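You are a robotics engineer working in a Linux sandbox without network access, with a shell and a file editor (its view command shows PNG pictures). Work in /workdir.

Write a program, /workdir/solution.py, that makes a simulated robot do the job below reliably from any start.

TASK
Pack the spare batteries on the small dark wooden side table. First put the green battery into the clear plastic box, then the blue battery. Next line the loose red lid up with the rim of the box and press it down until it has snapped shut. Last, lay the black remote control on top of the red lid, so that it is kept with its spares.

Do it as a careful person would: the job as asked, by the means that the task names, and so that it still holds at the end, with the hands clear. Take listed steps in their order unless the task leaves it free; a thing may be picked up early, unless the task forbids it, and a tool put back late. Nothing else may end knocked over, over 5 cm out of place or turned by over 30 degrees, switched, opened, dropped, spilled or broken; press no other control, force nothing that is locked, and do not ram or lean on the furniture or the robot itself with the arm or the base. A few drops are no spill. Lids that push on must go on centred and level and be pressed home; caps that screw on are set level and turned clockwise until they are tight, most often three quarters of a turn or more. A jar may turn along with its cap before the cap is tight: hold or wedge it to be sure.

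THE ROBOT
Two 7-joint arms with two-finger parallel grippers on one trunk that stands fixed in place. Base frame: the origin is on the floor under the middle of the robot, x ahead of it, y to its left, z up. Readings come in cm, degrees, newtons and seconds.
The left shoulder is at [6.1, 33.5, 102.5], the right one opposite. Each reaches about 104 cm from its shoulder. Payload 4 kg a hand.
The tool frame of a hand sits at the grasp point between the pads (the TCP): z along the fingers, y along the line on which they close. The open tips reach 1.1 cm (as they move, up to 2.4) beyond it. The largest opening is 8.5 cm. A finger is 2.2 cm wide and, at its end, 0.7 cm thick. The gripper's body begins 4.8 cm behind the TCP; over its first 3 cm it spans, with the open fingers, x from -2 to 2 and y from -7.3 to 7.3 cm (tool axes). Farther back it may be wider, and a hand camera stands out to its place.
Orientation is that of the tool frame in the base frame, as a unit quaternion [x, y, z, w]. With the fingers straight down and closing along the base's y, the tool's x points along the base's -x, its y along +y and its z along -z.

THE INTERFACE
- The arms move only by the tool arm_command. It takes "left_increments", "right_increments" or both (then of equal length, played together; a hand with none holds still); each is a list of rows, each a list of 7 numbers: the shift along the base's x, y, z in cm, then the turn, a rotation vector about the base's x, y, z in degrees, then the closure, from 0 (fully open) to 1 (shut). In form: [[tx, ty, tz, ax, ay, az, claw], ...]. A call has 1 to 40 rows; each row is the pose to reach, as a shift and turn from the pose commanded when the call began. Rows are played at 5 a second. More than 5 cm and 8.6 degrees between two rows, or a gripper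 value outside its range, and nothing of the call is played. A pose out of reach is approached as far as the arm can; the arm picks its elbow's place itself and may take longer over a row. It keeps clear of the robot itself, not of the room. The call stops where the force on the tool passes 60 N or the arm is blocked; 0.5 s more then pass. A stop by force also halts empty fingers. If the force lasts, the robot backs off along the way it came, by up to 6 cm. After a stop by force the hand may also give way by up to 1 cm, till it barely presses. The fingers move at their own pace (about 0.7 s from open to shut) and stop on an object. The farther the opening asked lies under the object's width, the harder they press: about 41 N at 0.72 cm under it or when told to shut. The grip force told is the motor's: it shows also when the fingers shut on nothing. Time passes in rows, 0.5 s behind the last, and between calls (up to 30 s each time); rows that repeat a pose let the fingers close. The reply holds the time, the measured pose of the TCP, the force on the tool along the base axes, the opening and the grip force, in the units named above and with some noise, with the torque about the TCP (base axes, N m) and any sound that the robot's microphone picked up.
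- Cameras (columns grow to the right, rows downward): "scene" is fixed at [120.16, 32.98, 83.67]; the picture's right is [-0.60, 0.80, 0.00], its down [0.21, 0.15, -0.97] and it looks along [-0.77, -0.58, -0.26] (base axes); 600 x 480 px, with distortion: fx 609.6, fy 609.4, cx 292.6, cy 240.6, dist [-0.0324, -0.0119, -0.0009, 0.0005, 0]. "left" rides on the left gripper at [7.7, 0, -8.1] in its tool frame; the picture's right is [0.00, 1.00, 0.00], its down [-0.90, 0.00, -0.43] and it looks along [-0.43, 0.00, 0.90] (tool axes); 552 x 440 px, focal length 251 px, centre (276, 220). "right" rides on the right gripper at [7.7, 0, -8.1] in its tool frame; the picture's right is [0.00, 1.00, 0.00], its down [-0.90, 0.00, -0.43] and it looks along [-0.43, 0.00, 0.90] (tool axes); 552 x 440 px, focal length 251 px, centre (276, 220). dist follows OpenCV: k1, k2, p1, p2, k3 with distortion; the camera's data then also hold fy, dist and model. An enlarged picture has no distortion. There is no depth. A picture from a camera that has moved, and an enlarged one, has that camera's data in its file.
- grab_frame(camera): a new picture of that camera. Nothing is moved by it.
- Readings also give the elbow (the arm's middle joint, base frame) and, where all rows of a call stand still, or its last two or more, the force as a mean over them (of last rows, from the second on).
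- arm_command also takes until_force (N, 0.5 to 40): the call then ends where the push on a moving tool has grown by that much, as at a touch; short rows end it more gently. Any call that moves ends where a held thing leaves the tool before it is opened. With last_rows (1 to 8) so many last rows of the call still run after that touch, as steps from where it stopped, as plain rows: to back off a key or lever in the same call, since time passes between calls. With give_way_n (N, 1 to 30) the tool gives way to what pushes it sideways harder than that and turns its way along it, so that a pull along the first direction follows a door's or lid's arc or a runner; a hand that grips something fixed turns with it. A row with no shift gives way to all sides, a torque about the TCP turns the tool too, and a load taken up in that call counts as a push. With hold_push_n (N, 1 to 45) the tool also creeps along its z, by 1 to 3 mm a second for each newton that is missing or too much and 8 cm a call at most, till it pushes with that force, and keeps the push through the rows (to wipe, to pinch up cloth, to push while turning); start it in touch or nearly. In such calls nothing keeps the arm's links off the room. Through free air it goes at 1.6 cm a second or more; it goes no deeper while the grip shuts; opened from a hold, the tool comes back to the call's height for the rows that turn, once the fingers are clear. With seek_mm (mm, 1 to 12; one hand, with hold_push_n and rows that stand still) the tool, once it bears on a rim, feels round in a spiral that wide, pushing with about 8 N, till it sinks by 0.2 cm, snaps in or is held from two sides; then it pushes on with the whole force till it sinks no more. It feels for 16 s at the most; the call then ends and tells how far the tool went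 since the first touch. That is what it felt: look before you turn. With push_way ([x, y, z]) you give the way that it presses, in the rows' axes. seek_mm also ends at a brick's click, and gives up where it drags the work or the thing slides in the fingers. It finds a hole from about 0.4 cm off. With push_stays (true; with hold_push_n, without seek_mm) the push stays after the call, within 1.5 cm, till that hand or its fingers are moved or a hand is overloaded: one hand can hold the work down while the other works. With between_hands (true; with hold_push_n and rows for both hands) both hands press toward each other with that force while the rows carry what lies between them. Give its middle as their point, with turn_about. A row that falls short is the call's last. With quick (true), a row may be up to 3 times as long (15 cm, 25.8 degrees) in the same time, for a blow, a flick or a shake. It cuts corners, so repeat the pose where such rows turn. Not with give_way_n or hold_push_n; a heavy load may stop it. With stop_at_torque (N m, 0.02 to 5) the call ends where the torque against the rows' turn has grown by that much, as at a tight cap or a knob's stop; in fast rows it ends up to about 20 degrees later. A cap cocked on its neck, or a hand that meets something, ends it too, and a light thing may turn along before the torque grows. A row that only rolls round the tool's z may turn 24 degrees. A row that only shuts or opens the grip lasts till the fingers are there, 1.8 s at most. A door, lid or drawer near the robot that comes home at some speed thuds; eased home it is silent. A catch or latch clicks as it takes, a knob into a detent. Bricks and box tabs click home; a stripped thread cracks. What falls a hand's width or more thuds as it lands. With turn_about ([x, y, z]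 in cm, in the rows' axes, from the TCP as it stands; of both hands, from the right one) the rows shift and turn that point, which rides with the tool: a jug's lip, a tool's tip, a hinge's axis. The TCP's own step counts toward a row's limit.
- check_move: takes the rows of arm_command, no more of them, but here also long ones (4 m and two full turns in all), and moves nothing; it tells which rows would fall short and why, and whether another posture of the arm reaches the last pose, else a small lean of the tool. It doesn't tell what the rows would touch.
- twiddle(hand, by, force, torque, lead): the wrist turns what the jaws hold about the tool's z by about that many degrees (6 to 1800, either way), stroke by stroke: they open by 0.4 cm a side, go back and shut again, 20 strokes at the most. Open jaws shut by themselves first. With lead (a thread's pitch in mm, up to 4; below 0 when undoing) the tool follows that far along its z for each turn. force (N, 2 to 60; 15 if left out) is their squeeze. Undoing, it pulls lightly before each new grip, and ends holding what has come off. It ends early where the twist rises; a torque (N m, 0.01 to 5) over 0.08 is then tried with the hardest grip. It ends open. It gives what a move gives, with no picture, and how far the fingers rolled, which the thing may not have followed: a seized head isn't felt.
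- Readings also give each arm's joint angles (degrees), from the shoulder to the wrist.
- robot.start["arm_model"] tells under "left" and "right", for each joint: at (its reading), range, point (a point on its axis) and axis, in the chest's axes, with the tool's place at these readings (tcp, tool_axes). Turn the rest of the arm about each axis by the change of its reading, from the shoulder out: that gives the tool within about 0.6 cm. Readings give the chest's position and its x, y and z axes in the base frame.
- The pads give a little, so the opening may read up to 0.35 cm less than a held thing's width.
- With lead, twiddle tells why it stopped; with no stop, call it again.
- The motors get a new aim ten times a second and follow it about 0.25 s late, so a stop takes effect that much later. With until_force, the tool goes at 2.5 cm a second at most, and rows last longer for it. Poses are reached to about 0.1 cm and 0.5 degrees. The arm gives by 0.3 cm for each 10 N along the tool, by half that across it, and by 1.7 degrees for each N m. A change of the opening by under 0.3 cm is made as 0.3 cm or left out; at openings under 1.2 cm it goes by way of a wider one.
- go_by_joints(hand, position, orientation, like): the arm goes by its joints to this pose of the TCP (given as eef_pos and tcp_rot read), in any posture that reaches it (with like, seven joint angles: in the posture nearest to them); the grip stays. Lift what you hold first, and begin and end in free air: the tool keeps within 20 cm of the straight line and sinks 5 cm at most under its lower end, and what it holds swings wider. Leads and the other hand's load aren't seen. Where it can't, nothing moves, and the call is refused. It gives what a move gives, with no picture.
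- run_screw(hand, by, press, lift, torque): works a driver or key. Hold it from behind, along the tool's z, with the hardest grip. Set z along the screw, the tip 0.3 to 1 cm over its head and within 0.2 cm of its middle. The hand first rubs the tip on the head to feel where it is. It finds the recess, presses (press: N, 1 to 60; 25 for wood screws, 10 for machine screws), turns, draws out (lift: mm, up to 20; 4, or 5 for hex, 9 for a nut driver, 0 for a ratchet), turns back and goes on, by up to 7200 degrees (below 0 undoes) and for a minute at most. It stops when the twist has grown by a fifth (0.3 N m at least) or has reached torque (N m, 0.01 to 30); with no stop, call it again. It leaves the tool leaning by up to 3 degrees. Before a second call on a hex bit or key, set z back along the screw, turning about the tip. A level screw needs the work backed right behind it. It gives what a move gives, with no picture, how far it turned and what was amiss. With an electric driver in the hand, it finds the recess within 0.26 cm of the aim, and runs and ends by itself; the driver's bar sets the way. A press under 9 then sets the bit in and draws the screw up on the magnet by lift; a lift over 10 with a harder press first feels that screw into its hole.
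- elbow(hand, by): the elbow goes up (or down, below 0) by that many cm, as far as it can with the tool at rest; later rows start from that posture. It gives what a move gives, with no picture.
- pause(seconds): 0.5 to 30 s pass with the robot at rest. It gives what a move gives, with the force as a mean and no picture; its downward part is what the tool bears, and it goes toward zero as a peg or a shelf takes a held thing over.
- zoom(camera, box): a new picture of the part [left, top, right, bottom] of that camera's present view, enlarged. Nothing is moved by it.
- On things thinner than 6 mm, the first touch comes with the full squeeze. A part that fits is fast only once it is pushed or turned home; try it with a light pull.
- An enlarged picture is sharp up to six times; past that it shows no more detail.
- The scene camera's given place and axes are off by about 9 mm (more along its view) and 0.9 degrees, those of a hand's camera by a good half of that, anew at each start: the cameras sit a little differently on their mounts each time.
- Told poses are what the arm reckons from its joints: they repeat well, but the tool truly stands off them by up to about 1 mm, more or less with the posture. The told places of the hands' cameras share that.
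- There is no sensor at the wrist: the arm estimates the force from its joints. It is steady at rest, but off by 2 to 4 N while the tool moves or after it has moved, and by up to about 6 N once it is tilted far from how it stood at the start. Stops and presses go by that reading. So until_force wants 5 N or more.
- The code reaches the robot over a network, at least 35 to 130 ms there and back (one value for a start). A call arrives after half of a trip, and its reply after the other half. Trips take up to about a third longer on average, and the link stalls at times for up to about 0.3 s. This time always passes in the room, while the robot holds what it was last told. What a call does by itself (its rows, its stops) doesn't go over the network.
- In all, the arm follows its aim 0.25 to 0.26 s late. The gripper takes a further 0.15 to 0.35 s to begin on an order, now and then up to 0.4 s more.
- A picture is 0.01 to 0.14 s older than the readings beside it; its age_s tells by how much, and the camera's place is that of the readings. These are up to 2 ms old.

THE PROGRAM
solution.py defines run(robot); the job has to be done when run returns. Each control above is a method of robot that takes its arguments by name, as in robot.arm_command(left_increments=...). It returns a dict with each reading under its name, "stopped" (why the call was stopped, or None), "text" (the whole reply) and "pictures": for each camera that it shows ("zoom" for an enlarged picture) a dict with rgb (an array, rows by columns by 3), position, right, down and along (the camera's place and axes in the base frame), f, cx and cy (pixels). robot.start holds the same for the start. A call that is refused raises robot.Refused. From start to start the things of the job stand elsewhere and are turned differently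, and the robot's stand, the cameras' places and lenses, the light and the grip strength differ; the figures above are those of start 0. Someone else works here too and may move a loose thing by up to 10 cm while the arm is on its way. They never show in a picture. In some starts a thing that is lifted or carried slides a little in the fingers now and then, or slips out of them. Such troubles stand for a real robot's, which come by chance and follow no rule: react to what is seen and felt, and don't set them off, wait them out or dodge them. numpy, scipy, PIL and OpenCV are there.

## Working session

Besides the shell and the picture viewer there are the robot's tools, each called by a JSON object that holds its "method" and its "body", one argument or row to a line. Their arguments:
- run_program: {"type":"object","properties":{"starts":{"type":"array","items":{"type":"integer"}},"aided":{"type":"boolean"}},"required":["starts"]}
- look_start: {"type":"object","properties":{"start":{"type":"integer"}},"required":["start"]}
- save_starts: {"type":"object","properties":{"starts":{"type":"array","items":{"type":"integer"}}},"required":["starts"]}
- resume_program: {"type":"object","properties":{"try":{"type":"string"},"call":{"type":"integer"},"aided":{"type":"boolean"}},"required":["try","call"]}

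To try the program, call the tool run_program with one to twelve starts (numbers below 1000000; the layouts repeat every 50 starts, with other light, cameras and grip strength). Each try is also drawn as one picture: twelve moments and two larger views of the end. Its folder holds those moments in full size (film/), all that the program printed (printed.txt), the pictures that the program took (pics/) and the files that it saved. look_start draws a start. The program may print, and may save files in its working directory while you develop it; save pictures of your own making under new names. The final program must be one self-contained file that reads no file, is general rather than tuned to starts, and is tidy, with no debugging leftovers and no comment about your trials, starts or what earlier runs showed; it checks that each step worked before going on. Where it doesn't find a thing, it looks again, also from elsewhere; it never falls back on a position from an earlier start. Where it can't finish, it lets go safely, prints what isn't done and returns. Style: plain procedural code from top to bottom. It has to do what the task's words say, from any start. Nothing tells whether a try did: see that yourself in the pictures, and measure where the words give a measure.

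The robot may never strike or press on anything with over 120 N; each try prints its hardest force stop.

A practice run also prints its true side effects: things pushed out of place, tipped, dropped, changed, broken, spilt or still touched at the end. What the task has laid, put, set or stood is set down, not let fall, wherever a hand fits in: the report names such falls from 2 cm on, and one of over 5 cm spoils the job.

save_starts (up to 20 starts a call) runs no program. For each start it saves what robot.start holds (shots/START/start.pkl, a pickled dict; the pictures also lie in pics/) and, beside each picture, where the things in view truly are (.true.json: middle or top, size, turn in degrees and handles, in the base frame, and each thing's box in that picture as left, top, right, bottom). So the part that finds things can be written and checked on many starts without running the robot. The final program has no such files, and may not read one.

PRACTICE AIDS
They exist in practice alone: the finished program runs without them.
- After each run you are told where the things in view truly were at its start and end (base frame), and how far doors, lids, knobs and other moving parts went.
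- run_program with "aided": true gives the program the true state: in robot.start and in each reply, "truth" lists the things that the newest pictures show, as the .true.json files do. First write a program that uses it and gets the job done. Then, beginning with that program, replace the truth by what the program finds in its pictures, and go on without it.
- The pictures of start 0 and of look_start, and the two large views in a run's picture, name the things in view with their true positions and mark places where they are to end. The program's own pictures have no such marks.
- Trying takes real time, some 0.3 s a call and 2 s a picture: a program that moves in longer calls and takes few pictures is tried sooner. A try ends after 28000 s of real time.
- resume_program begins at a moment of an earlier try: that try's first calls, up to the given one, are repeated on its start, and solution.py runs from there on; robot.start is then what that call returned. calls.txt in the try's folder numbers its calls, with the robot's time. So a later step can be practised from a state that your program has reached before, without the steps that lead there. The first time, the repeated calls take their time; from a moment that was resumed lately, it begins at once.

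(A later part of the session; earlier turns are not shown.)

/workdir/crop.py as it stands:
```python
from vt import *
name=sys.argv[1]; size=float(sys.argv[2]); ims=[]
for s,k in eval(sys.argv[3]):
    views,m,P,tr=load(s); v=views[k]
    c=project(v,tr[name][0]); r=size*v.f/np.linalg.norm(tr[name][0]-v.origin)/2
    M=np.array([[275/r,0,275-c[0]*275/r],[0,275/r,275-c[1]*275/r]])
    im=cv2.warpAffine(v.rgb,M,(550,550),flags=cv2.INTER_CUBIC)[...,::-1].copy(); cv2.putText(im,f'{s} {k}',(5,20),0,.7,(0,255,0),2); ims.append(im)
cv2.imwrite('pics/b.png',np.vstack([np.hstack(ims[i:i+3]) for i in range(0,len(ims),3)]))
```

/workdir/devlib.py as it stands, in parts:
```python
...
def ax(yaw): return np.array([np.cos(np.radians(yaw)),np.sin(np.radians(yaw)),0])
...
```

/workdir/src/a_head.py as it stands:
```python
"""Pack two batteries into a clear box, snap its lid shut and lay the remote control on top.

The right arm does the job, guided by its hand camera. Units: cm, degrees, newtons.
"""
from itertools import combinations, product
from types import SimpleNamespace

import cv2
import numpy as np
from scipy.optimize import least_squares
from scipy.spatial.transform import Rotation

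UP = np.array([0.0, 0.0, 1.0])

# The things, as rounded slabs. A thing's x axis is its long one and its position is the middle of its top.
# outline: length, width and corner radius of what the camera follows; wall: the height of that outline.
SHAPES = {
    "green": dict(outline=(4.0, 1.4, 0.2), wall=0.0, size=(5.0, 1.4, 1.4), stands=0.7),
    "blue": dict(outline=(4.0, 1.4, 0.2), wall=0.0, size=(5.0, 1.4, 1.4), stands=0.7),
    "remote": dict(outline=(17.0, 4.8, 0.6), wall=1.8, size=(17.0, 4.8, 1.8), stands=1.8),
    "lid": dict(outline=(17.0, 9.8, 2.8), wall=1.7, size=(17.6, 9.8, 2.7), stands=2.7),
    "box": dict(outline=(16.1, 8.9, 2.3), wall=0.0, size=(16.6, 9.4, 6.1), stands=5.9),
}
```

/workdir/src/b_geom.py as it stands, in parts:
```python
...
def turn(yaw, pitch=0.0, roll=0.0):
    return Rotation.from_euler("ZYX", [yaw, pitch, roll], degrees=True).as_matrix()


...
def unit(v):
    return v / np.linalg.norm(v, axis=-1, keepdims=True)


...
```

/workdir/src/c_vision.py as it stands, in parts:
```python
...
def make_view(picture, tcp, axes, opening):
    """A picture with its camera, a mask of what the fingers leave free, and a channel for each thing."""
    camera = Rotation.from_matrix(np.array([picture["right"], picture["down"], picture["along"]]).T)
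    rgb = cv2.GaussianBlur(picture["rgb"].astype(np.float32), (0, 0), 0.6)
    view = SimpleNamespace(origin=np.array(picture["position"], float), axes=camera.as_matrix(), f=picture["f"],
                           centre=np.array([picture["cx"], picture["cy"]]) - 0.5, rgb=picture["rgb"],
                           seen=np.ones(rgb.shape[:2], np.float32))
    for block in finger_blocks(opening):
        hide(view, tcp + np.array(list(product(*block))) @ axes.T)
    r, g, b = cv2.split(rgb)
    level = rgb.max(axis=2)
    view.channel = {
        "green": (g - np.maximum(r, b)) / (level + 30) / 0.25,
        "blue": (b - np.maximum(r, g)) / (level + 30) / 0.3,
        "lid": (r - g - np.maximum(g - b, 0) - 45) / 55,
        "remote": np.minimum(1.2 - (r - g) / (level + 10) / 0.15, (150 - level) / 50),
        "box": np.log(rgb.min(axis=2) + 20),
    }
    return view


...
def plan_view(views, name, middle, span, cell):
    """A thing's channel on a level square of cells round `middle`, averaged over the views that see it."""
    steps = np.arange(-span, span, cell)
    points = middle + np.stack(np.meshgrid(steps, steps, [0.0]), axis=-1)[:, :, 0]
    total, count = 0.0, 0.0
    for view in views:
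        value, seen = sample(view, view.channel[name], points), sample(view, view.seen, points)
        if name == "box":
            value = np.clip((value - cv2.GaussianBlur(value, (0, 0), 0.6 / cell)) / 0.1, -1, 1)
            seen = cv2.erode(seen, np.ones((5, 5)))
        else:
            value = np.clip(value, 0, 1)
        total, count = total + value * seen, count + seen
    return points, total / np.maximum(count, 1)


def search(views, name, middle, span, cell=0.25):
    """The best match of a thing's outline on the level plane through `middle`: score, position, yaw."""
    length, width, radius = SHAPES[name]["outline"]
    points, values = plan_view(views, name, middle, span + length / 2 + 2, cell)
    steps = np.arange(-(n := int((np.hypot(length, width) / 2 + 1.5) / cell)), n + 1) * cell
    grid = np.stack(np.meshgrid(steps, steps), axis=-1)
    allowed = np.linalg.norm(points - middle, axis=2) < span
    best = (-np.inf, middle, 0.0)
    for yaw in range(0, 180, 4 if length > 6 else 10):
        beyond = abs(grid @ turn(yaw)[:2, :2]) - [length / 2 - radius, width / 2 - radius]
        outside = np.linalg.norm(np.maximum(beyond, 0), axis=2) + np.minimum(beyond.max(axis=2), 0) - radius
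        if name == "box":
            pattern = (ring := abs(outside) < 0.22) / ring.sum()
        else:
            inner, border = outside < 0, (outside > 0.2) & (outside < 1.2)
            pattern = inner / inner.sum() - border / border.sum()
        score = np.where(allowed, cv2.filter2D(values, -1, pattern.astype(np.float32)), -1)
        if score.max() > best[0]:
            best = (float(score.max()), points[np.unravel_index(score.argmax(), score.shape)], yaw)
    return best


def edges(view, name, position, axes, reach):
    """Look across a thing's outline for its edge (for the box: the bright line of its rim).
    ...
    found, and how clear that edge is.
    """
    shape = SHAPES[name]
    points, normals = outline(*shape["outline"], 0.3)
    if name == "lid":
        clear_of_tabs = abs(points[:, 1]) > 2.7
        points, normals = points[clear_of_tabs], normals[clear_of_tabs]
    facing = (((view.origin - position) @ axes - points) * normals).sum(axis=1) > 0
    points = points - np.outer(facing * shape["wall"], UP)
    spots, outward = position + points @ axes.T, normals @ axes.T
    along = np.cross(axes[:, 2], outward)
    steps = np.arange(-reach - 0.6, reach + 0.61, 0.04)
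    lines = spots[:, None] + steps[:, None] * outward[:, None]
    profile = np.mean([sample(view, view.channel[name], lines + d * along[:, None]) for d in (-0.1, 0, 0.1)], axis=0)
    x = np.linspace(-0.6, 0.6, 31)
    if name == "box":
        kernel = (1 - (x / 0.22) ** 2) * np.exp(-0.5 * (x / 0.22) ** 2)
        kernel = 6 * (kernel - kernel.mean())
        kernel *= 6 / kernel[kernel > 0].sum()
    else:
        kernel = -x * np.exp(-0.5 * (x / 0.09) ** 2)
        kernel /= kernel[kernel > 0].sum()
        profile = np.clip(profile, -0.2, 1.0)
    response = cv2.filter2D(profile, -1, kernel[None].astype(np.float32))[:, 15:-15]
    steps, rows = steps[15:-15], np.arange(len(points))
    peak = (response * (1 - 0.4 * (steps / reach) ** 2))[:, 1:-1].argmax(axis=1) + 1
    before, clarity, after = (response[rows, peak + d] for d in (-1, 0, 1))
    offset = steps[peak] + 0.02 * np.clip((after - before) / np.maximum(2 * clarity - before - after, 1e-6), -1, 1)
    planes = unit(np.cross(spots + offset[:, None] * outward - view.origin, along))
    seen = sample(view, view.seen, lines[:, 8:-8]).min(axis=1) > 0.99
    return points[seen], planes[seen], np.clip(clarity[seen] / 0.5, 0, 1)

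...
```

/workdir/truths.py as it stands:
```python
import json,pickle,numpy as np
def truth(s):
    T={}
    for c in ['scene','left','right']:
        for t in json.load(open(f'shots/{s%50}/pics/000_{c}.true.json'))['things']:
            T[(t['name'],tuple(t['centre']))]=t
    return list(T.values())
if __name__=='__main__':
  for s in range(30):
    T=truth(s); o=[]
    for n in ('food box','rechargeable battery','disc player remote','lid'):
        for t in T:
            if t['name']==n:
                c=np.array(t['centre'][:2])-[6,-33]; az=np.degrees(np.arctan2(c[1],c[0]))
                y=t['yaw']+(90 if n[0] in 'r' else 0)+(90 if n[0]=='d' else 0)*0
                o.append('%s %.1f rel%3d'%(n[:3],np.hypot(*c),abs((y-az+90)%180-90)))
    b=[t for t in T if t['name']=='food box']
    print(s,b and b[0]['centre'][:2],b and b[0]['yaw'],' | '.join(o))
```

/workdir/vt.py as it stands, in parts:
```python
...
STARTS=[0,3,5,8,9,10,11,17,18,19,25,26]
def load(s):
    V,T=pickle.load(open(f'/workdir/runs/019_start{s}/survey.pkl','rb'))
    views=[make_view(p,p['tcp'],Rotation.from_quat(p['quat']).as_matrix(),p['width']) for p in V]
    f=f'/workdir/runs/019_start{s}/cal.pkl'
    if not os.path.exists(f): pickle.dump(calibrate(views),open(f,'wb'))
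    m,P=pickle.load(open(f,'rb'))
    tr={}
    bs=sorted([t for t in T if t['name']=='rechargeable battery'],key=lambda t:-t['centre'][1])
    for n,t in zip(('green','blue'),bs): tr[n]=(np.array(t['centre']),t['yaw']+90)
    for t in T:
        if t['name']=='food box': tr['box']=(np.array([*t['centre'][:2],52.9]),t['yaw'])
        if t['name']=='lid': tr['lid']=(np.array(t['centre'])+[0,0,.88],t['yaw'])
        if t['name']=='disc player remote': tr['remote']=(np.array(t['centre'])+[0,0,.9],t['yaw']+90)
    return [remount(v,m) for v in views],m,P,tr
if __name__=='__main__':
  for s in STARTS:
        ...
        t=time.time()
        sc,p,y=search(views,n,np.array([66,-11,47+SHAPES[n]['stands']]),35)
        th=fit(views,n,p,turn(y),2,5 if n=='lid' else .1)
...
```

View /workdir/pics/c.png

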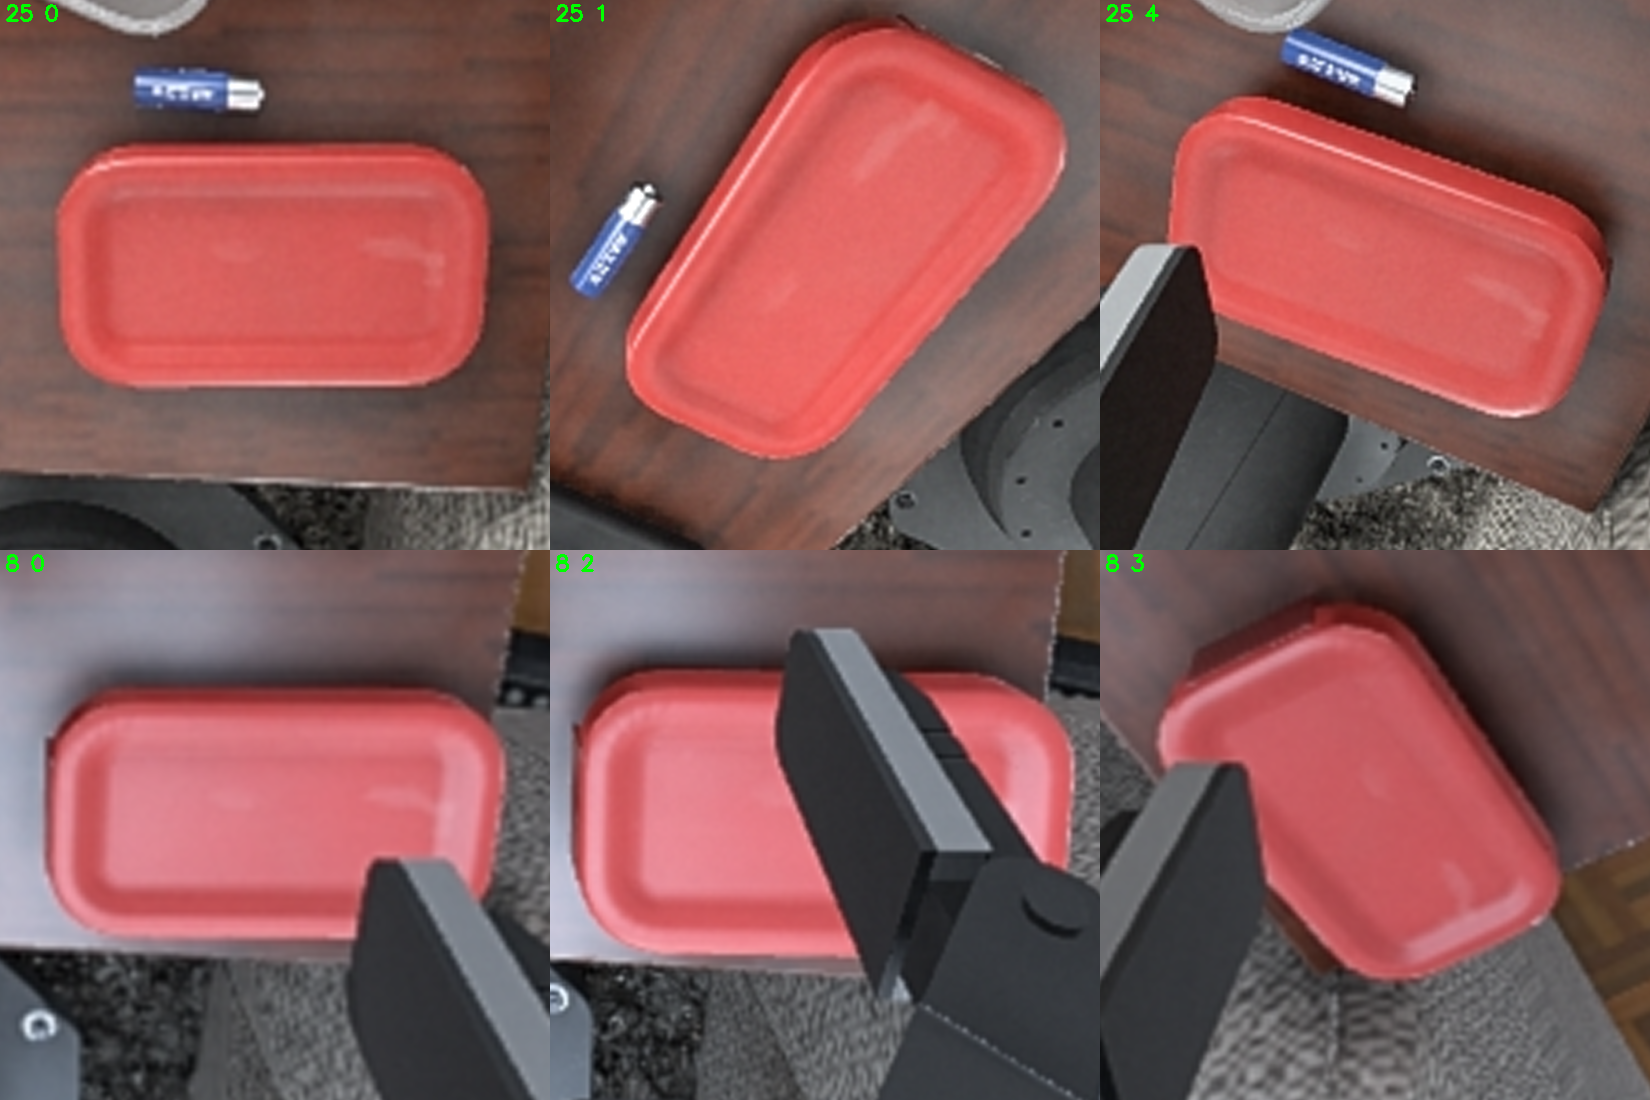

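View /workdir/pics/b.png

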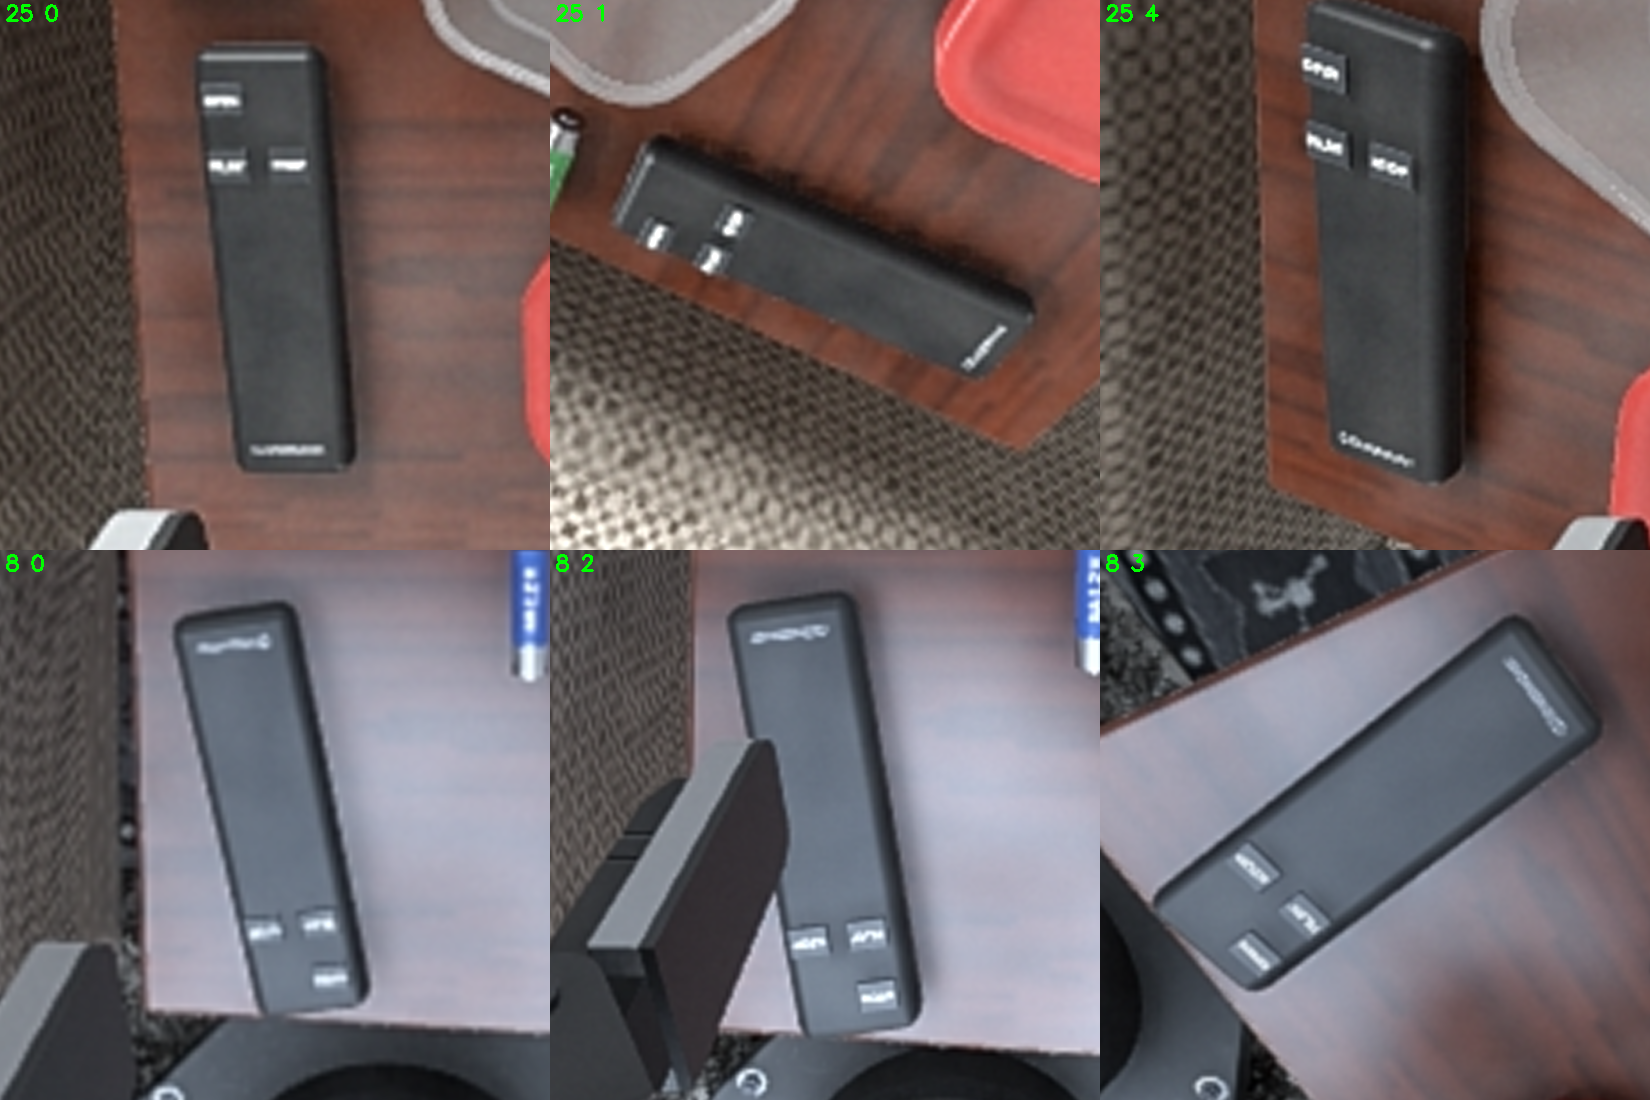

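```bash
cd /workdir && python - <<'E'
import re
p='src/a_head.py'; s=open(p).read()
i=s.index('# The things'); 
s=s[:i]+'''# The things, as rounded slabs. A thing's x axis is its long one and its position is the middle of its top.
# outline: length, width and corner radius of what the camera follows; depths: how far under the top that
# outline runs on the sides turned away from the camera and on those that face it.
SHAPES = {
    "green": dict(outline=(3.8, 1.45, 0.2), depths=(0.7, 0.7), size=(5.0, 1.4, 1.4)),
    "blue": dict(outline=(3.8, 1.45, 0.2), depths=(0.7, 0.7), size=(5.0, 1.4, 1.4)),
    "remote": dict(outline=(17.0, 4.8, 0.6), depths=(0.4, 1.5), size=(17.0, 4.8, 1.8)),
    "lid": dict(outline=(17.0, 9.8, 2.8), depths=(0.3, 1.7), size=(17.6, 9.8, 2.7)),
    "box": dict(outline=(16.1, 8.9, 2.3), depths=(0.7, 0.7), size=(16.6, 9.4, 6.1)),
}
'''
open(p,'w').write(s)
p='src/c_vision.py'; s=open(p).read()
s=s.replace('''        "green": (g - np.maximum(r, b)) / (level + 30) / 0.25,
        "blue": (b - np.maximum(r, g)) / (level + 30) / 0.3,
        "lid": (r - g - np.maximum(g - b, 0) - 45) / 55,
        "remote": np.minimum(1.2 - (r - g) / (level + 10) / 0.15, (150 - level) / 50),
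        "box": np.log(rgb.min(axis=2) + 20),
''','''        "green": np.clip((g - np.maximum(r, b)) / (level + 30) / 0.25, -0.2, 1),
        "blue": np.clip((b - np.maximum(r, g)) / (level + 30) / 0.3, 0, 1),
        "lid": np.clip((r - g - np.maximum(g - b, 0) - 35) / 75, -0.2, 1),
        "remote": -np.log(r + 20) - 2 * abs(r - g) / (level + 20),
        "box": np.log(rgb.min(axis=2) + 20),
''')
s=s.replace('''        if name == "box":
            value = np.clip((value - cv2.GaussianBlur(value, (0, 0), 0.6 / cell)) / 0.1, -1, 1)
            seen = cv2.erode(seen, np.ones((5, 5)))
        else:
            value = np.clip(value, 0, 1)
''','''        if name in ("box", "remote"):
            around = cv2.GaussianBlur(value, (0, 0), (0.6 if name == "box" else 1.2) / cell)
            value, seen = np.clip((value - around) / 0.1, -1, 1), cv2.erode(seen, np.ones((5, 5)))
''')
s=s.replace('''    points, values = plan_view(views, name, middle, span + length / 2 + 2, cell)
''','''    sunk = np.mean(SHAPES[name]["depths"]) * UP
    points, values = plan_view(views, name, middle - sunk, span + length / 2 + 2, cell)
    points = points + sunk
''')
s=s.replace("inner, border = outside < 0, (outside > 0.2) & (outside < 1.2)","inner, border = (outside < 0) & (outside > -1.2), (outside > 0.3) & (outside < 1.2)")
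s=s.replace('''points - np.outer(facing * shape["wall"], UP)''','''points - np.outer(np.take(shape["depths"], facing), UP)''')
s=s.replace('''        profile = np.clip(profile, -0.2, 1.0)\n''','')
s=s.replace('''        kernel = 6 * (kernel - kernel.mean())
''','''        kernel -= kernel.mean()
''')
open(p,'w').write(s)
p='vt.py'; s=open(p).read()
s=s.replace("(np.array(t['centre']),t['yaw']+90)","(np.array(t['centre'])+[0,0,.7],t['yaw']+90)").replace("52.9]","53.1]").replace("47+SHAPES[n]['stands']","47+SHAPES[n]['size'][2]")
s=s.replace("if __name__=='__main__':","""def axes_true(s,n,tr):
    return turn(tr[n][1])
if __name__=='__main__':""")
open(p,'w').write(s)
E
cat > reg.py <<'E'
from vt import *
name=sys.argv[1]
sh=SHAPES[name]
for it in range(3):
    A=[];b=[];W=[];I=[]
    st=[s for s in STARTS if name!='lid' or s not in (5,10,11,17)]
    for k,s in enumerate(st):
        views,m,P,tr=load(s); pos,y=tr[name]; ax=turn(y)
        L,Wd,R=sh['outline']
        for v in views:
            pts,pl,w=edges(v,name,pos,ax,0.5)
            if not len(pts): continue
            miss=((pos+pts@ax.T-v.origin)*pl).sum(1); pll=pl@ax
            ex=np.maximum(abs(pts[:,:2])-[L/2-R,Wd/2-R],0); n=unit(ex)*np.sign(pts[:,:2])
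            facing=(((v.origin-pos)@ax-pts)[:,:2]*n).sum(1)>0
            dL=np.sign(pts[:,0])*(ex[:,0]>0)/2*pll[:,0]; dW=np.sign(pts[:,1])*(ex[:,1]>0)/2*pll[:,1]
            dR=((n-np.sign(pts[:,:2])*(ex>0))*pll[:,:2]).sum(1)
            own=np.zeros((len(pts),3*len(st))); own[:,3*k:3*k+2]=pl[:,:2]; own[:,3*k+2]=(np.cross(UP,pts)*pll).sum(1)/57.3
            A.append(np.c_[dL,dW,dR,-pl[:,2]*~facing,-pl[:,2]*facing,own]); b.append(-miss); W.append(w)
    A,b,W=map(np.concatenate,(A,b,W))
    x=least_squares(lambda x:(A@x-b)*W,np.zeros(A.shape[1]),loss='cauchy',f_scale=.08).x
    sh['outline']=tuple(np.array(sh['outline'])+x[:3]); sh['depths']=tuple(np.array(sh['depths'])+x[3:5])
    o=x[5:].reshape(-1,3)
    print(np.array(sh['outline']),np.array(sh['depths']),'mad',np.median(abs(A@x-b)).round(3),'mean',o.mean(0),'sd',o.std(0))
E
for n in box lid remote; do echo $n; python reg.py $n; done
```

```text
box
[15.79  8.6   2.4 ] [0.24 0.43] mad 0.034 mean [ 0.01 -0.03 -0.1 ] sd [0.08 0.08 0.32]
[15.78  8.59  2.4 ] [0.21 0.36] mad 0.035 mean [ 0.01 -0.03 -0.09] sd [0.08 0.09 0.33]
[15.78  8.58  2.4 ] [0.21 0.35] mad 0.035 mean [ 0.01 -0.03 -0.09] sd [0.08 0.09 0.33]
lid
[16.94  9.77  3.  ] [0.19 1.75] mad 0.028 mean [-0.02  0.03 -0.13] sd [0.05 0.1  0.2 ]
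[16.95  9.77  3.02] [0.18 1.76] mad 0.027 mean [-0.02  0.03 -0.13] sd [0.05 0.1  0.2 ]
[16.95  9.77  3.02] [0.18 1.76] mad 0.027 mean [-0.02  0.03 -0.13] sd [0.05 0.1  0.2 ]
remote
[16.84  4.65  0.75] [0.43 1.36] mad 0.035 mean [ 0.01  0.02 -0.16] sd [0.05 0.11 0.26]
[16.85  4.65  0.75] [0.44 1.33] mad 0.034 mean [ 0.01  0.02 -0.16] sd [0.05 0.11 0.27]
[16.85  4.65  0.75] [0.44 1.33] mad 0.033 mean [ 0.01  0.02 -0.16] sd [0.05 0.11 0.27]
```

```bash
cd /workdir && python - <<'E'
p='src/a_head.py'; s=open(p).read()
s=s.replace("outline=(17.0, 4.8, 0.6), depths=(0.4, 1.5)","outline=(16.85, 4.65, 0.75), depths=(0.44, 1.33)").replace("outline=(17.0, 9.8, 2.8), depths=(0.3, 1.7)","outline=(16.95, 9.77, 3.0), depths=(0.18, 1.76)").replace("outline=(16.1, 8.9, 2.3), depths=(0.7, 0.7)","outline=(15.78, 8.58, 2.4), depths=(0.21, 0.35)")
open(p,'w').write(s)
E
python vt.py | grep -v == | sort -s -k1,1; python truths.py; python - <<'E'
import pickle
d=pickle.load(open('/workdir/shots/0/start.pkl','rb'))
print(d.keys()); print(d['arm_model']['right'])
E
```

```text
  blue   sc 0.77 match 0.94 [0.17 0.55 0.05] yaw 0.5 tilt 0.0 0.2
  blue   sc 0.79 match 0.98 [-0.6   0.34  0.18] yaw -0.2 tilt 0.0 0.2
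  blue   sc 0.72 match 0.97 [-0.47  0.54  0.21] yaw -0.2 tilt 0.0 0.2
  blue   sc 0.79 match 0.89 [0.72 0.05 0.08] yaw 0.0 tilt 0.0 0.2
  blue   sc 0.75 match 0.99 [0.54 0.19 0.07] yaw -1.0 tilt 0.0 0.2
  blue   sc 0.84 match 0.99 [ 0.66 -0.06 -0.12] yaw -0.1 tilt 0.0 0.2
  blue   sc 0.78 match 0.72 [ 0.01 -0.75  0.29] yaw -1.3 tilt 0.0 0.2
  blue   sc 0.80 match 0.83 [-0.37 -0.59  0.4 ] yaw -1.0 tilt 0.0 0.2
  blue   sc 0.80 match 0.92 [0.53 0.45 0.04] yaw -0.1 tilt 0.0 0.2
  blue   sc 0.77 match 0.95 [ 0.61 -0.21  0.1 ] yaw -0.3 tilt 0.0 0.2
  blue   sc 0.74 match 0.89 [0.14 0.75 0.36] yaw -0.0 tilt 0.0 0.1
  blue   sc 0.58 match 0.72 [0.72 0.01 0.33] yaw -0.6 tilt 0.0 0.1
  box    sc 0.93 match 0.98 [ 0.06 -0.05 -0.02] yaw 0.4 tilt 0.1 0.3
  box    sc 0.94 match 1.00 [-0.03 -0.05 -0.04] yaw -0.2 tilt 0.0 0.3
  box    sc 0.92 match 0.99 [ 0.03  0.02 -0.14] yaw 0.1 tilt 0.1 0.3
  box    sc 0.98 match 0.99 [ 0.13 -0.    0.03] yaw 0.3 tilt 0.3 0.3
  box    sc 0.95 match 1.00 [-0.19  0.05  0.03] yaw -0.2 tilt 0.1 0.3
  box    sc 0.86 match 1.00 [ 0.03 -0.13 -0.18] yaw -0.2 tilt 0.1 0.3
  box    sc 0.93 match 1.00 [ 0.08 -0.12  0.07] yaw 0.0 tilt 0.2 0.3
  box    sc 0.96 match 0.96 [-0.03 -0.03  0.14] yaw 0.4 tilt 0.1 0.3
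  box    sc 0.87 match 0.98 [-0.   -0.26 -0.13] yaw -0.6 tilt 0.1 0.3
  box    sc 0.97 match 1.00 [-0.03  0.03 -0.16] yaw -0.6 tilt 0.1 0.3
  box    sc 0.96 match 0.98 [0.04 0.03 0.07] yaw -0.1 tilt 0.1 0.3
  box    sc 0.93 match 1.00 [ 0.09 -0.02  0.17] yaw -0.7 tilt 0.1 0.3
  green  sc 0.89 match 0.90 [-0.14  0.73  0.23] yaw 0.2 tilt 0.0 0.2
  green  sc 0.93 match 0.94 [-0.01  0.89  0.05] yaw -0.3 tilt 0.0 0.2
  green  sc 1.03 match 0.98 [-0.53  0.12 -0.26] yaw 0.8 tilt 0.0 0.2
  green  sc 0.76 match 0.98 [0.09 0.85 0.4 ] yaw 0.6 tilt 0.0 0.2
  green  sc 0.94 match 0.96 [ 0.67  0.22 -0.2 ] yaw 0.1 tilt 0.0 0.2
  green  sc 0.94 match 0.97 [ 0.39 -0.66  0.11] yaw -0.4 tilt 0.0 0.2
  green  sc 0.87 match 0.89 [-0.46  0.5   0.29] yaw -0.7 tilt 0.0 0.2
  green  sc 0.84 match 0.87 [-0.49  0.55  0.44] yaw -1.0 tilt 0.0 0.1
  green  sc 0.91 match 0.95 [0.04 0.54 0.12] yaw -0.6 tilt 0.0 0.2
  green  sc 0.91 match 0.91 [0.04 0.76 0.12] yaw -0.2 tilt 0.0 0.2
  green  sc 0.92 match 0.94 [0.13 0.91 0.2 ] yaw -0.9 tilt 0.0 0.2
  green  sc 0.85 match 0.87 [0.14 0.87 0.15] yaw -0.3 tilt 0.0 0.1
  lid    sc 1.05 match 1.00 [-0.04 -0.08 -0.02] yaw 0.2 tilt 0.5 0.3
  lid    sc 1.08 match 1.00 [-0.02  0.01  0.09] yaw -0.0 tilt 0.4 0.3
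  lid    sc 1.09 match 0.96 [ 0.01 -0.02 -0.05] yaw -0.3 tilt 3.8 0.3
  lid    sc 0.85 match 1.00 [ 0.03 -0.03  0.05] yaw 0.1 tilt 0.7 0.3
  lid    sc 1.03 match 1.00 [-0.19  0.1  -0.04] yaw -0.5 tilt 0.5 0.3
  lid    sc 1.01 match 0.99 [-0.01 -0.22 -0.19] yaw -0.3 tilt 4.2 0.3
  lid    sc 1.02 match 1.00 [ 0.02 -0.14  0.04] yaw -0.2 tilt 4.0 0.3
  lid    sc 0.94 match 0.98 [-0.07 -0.03  0.02] yaw -0.4 tilt 4.1 0.3
  lid    sc 1.10 match 1.00 [-0.   -0.15 -0.11] yaw -0.4 tilt 0.6 0.3
  lid    sc 0.98 match 1.00 [-0.04  0.08 -0.17] yaw -0.2 tilt 0.7 0.3
  lid    sc 1.00 match 1.00 [0.05 0.12 0.08] yaw -0.3 tilt 0.4 0.3
  lid    sc 0.94 match 0.95 [0.04 0.06 0.11] yaw -0.5 tilt 0.4 0.3
  remote sc 1.14 match 0.85 [-0.08 -0.01 -0.07] yaw 0.1 tilt 0.0 0.3
  remote sc 1.25 match 0.94 [-0.03 -0.03  0.04] yaw 0.0 tilt 0.0 0.3
  remote sc 1.11 match 0.82 [-0.01 -0.01 -0.08] yaw 0.2 tilt 0.1 0.3
  remote sc 0.89 match 0.91 [ 0.03  0.18 -0.  ] yaw -0.5 tilt 0.0 0.3
  remote sc 1.09 match 0.82 [-0.06  0.11  0.06] yaw 0.2 tilt 0.0 0.3
  remote sc 1.06 match 0.64 [ 1.1  -1.54  0.04] yaw -0.2 tilt 0.0 0.3
  remote sc 0.96 match 0.80 [-0.02 -0.04  0.03] yaw -0.5 tilt 0.0 0.3
  remote sc 0.92 match 0.43 [ 38.66 -21.84   2.01] yaw -71.1 tilt 0.0 0.3
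  remote sc 0.93 match 0.83 [ 0.11 -0.15 -0.07] yaw 0.2 tilt 0.0 0.3
  remote sc 1.24 match 0.87 [ 0.06  0.1  -0.09] yaw -0.7 tilt 0.0 0.3
  remote sc 1.30 match 0.95 [0.06 0.17 0.  ] yaw -0.2 tilt 0.0 0.3
  remote sc 1.13 match 0.82 [0.17 0.02 0.21] yaw -0.2 tilt 0.0 0.3
0 [78.6, -19.6] 82.0 foo 73.8 rel 71 | rec 75.4 rel 68 | rec 64.9 rel 63 | dis 62.6 rel 32 | lid 55.4 rel 71
1 [69.9, -26.2] 37.0 foo 64.3 rel 30 | rec 69.0 rel 23 | rec 59.2 rel 21 | dis 54.6 rel 59 | lid 44.6 rel 77
2 [66.7, -20.0] 104.0 foo 62.1 rel 88 | rec 67.9 rel 59 | rec 61.4 rel 26 | dis 57.7 rel 54 | lid 46.1 rel 70
3 [79.0, -19.8] -148.0 foo 74.2 rel 21 | rec 81.2 rel 62 | rec 71.9 rel 57 | dis 70.7 rel 59 | lid 60.1 rel 72
4 [70.4, -15.5] -101.0 foo 66.7 rel 63 | rec 71.4 rel  3 | rec 58.8 rel 61 | dis 59.2 rel 42 | lid 50.0 rel 68
5 [82.0, -21.9] 75.0 foo 76.8 rel 66 | rec 81.5 rel 30 | rec 67.9 rel 75 | dis 60.5 rel 38 | lid 55.2 rel 75
6 [68.7, -26.3] -174.0 foo 63.1 rel  0 | rec 70.6 rel 63 | rec 64.4 rel 22 | dis 60.0 rel 58 | lid 49.6 rel 74
7 [69.0, -19.5] -90.0 foo 64.4 rel 77 | rec 63.7 rel 28 | rec 58.1 rel 12 | dis 64.4 rel 54 | lid 50.3 rel 74
8 [69.5, -25.5] -108.0 foo 63.9 rel 65 | rec 65.1 rel 64 | rec 59.1 rel 21 | dis 56.4 rel 65 | lid 44.5 rel 77
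9 [72.2, -22.7] -15.0 foo 67.0 rel 23 | rec 72.8 rel 20 | rec 64.7 rel 10 | dis 58.1 rel  9 | lid 50.6 rel 73
10 [71.0, -27.0] -164.0 foo 65.3 rel 10 | rec 71.4 rel 76 | rec 61.3 rel 15 | dis 58.9 rel  5 | lid 49.1 rel 80
11 [65.7, -21.3] -62.0 foo 60.8 rel 73 | rec 76.6 rel 80 | rec 59.3 rel 51 | dis 55.7 rel 46 | lid 45.0 rel 74
12 [69.7, -21.8] 26.0 foo 64.7 rel 16 | rec 67.6 rel 59 | rec 56.6 rel 12 | dis 59.5 rel 31 | lid 45.9 rel 71
13 [77.0, -22.4] -139.0 foo 71.8 rel 32 | rec 75.2 rel 64 | rec 69.2 rel 21 | dis 62.8 rel 70 | lid 54.6 rel 76
14 [74.5, -20.7] 116.0 foo 69.6 rel 74 | rec 74.7 rel 58 | rec 61.7 rel  8 | dis 64.6 rel 53 | lid 52.6 rel 67
15 [72.0, -17.5] 85.0 foo 67.8 rel 71 | rec 76.6 rel 61 | rec 70.3 rel 25 | dis 66.2 rel 57 | lid 55.1 rel 70
16 [68.7, -16.8] -143.0 foo 64.8 rel 22 | rec 70.4 rel 58 | rec 60.6 rel 79 | dis 60.3 rel 53 | lid 48.4 rel 68
17 [74.8, -22.9] 3.0 foo 69.5 rel  5 | rec 73.0 rel 84 | rec 63.6 rel 39 | dis 59.0 rel 88 | lid 50.1 rel 75
18 [81.9, -20.7] 109.0 foo 76.9 rel 80 | rec 81.5 rel 62 | rec 75.5 rel 31 | dis 65.6 rel 73 | lid 60.3 rel 72
19 [68.4, -26.8] 81.0 foo 62.7 rel 75 | rec 69.6 rel 65 | rec 60.9 rel 43 | dis 60.7 rel 84 | lid 49.4 rel 79
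20 [80.4, -18.3] 109.0 foo 75.8 rel 82 | rec 81.2 rel 62 | rec 75.1 rel 23 | dis 70.7 rel 59 | lid 60.1 rel 72
21 [74.4, -18.8] 24.0 foo 69.9 rel 12 | rec 72.6 rel 63 | rec 61.1 rel 58 | dis 62.0 rel 60 | lid 51.9 rel 75
22 [75.5, -21.3] 70.0 foo 70.5 rel 60 | rec 70.6 rel 64 | rec 64.5 rel 21 | dis 58.6 rel 44 | lid 49.9 rel 76
23 [77.4, -23.9] 71.0 foo 72.0 rel 63 | rec 70.0 rel 20 | rec 56.8 rel 71 | dis 59.6 rel 43 | lid 49.4 rel 78
24 [79.0, -21.4] -99.0 foo 73.9 rel 71 | rec 71.8 rel 45 | rec 57.6 rel 17 | dis 60.4 rel 53 | lid 48.5 rel 68
25 [71.7, -10.6] 156.0 foo 69.4 rel 42 | rec 72.4 rel 59 | rec 58.2 rel 65 | dis 62.2 rel 54 | lid 50.5 rel 69
26 [64.7, -11.3] 169.0 foo 62.6 rel 31 | rec 66.4 rel 56 | rec 59.7 rel 30 | dis 56.5 rel 50 | lid 44.0 rel 65
27 [69.0, -19.2] -90.0 foo 64.5 rel 77 | rec 77.6 rel 48 | rec 63.5 rel 72 | dis 58.1 rel 52 | lid 50.4 rel 74
28 [68.8, -21.3] -67.0 foo 63.9 rel 77 | rec 79.0 rel 40 | rec 60.5 rel 16 | dis 56.1 rel 54 | lid 45.5 rel 72
29 [78.9, -19.3] 61.0 foo 74.2 rel 50 | rec 80.0 rel 62 | rec 67.8 rel 36 | dis 65.4 rel 43 | lid 58.7 rel 72
dict_keys(['stopped', 'text', 'time', 'left_eef_pos', 'left_tcp_rot', 'left_contact_force', 'left_moment', 'left_width', 'left_finger_force', 'left_joint angles', 'left_elbow', 'right_eef_pos', 'right_tcp_rot', 'right_contact_force', 'right_moment', 'right_width', 'right_finger_force', 'right_joint angles', 'right_elbow', 'chest position', 'chest axes', 'pictures', 'arm_model'])
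{'at': [-25.54, 52.56, -45.14, 100.6, 48.75, 48.51, 137.03], 'range': [[-175.0, 175.0], [-126.0, 126.0], [-175.0, 175.0], [2.0, 145.0], [-175.0, 175.0], [-117.0, 117.0], [-175.0, 175.0]], 'point': [[6.0, -33.0, -12.84], [5.77, -33.49, 0.0], [20.57, -41.26, 12.79], [35.58, -47.94, 25.94], [46.97, -36.79, 12.49], [52.77, -31.38, 5.47], [52.77, -31.37, -11.27]], 'axis': [[0.0, 0.0, 1.0], [0.4312, 0.9023, 0.0], [-0.7164, 0.3424, -0.6079], [-0.0847, 0.8222, 0.5629], [-0.5489, -0.5099, 0.6623], [-0.681, 0.7323, -0.0007], [-0.0006, 0.0003, 1.0]], 'slides': [False, False, False, False, False, False, False], 'tcp': [52.78, -31.37, -25.48], 'tool_axes': [[-1.0, 0.0008, -0.0006], [0.0008, 1.0, -0.0003], [0.0006, -0.0003, -1.0]]}
```

```bash
cd /workdir && cat > bx.py <<'E'
from vt import *
ims=[]
for s in STARTS:
    views,m,P,tr=load(s)
    pts,val=plan_view(views,'remote',np.array([66,-11,47.9]),40,0.25)
    im=np.clip(128+val*127,0,255).astype(np.uint8)
    im=cv2.resize(im,(400,400)); cv2.putText(im,str(s),(5,20),0,.7,255,2); ims.append(im)
cv2.imwrite('pics/b.png',np.vstack([np.hstack(ims[i:i+4]) for i in range(0,12,4)]))
E
python bx.py; python crop.py remote 24 "[(10,0),(10,1),(10,3),(17,0),(17,1),(17,3)]" ; cp pics/b.png pics/c.png; python bx.py
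```

```text
(no output)
```

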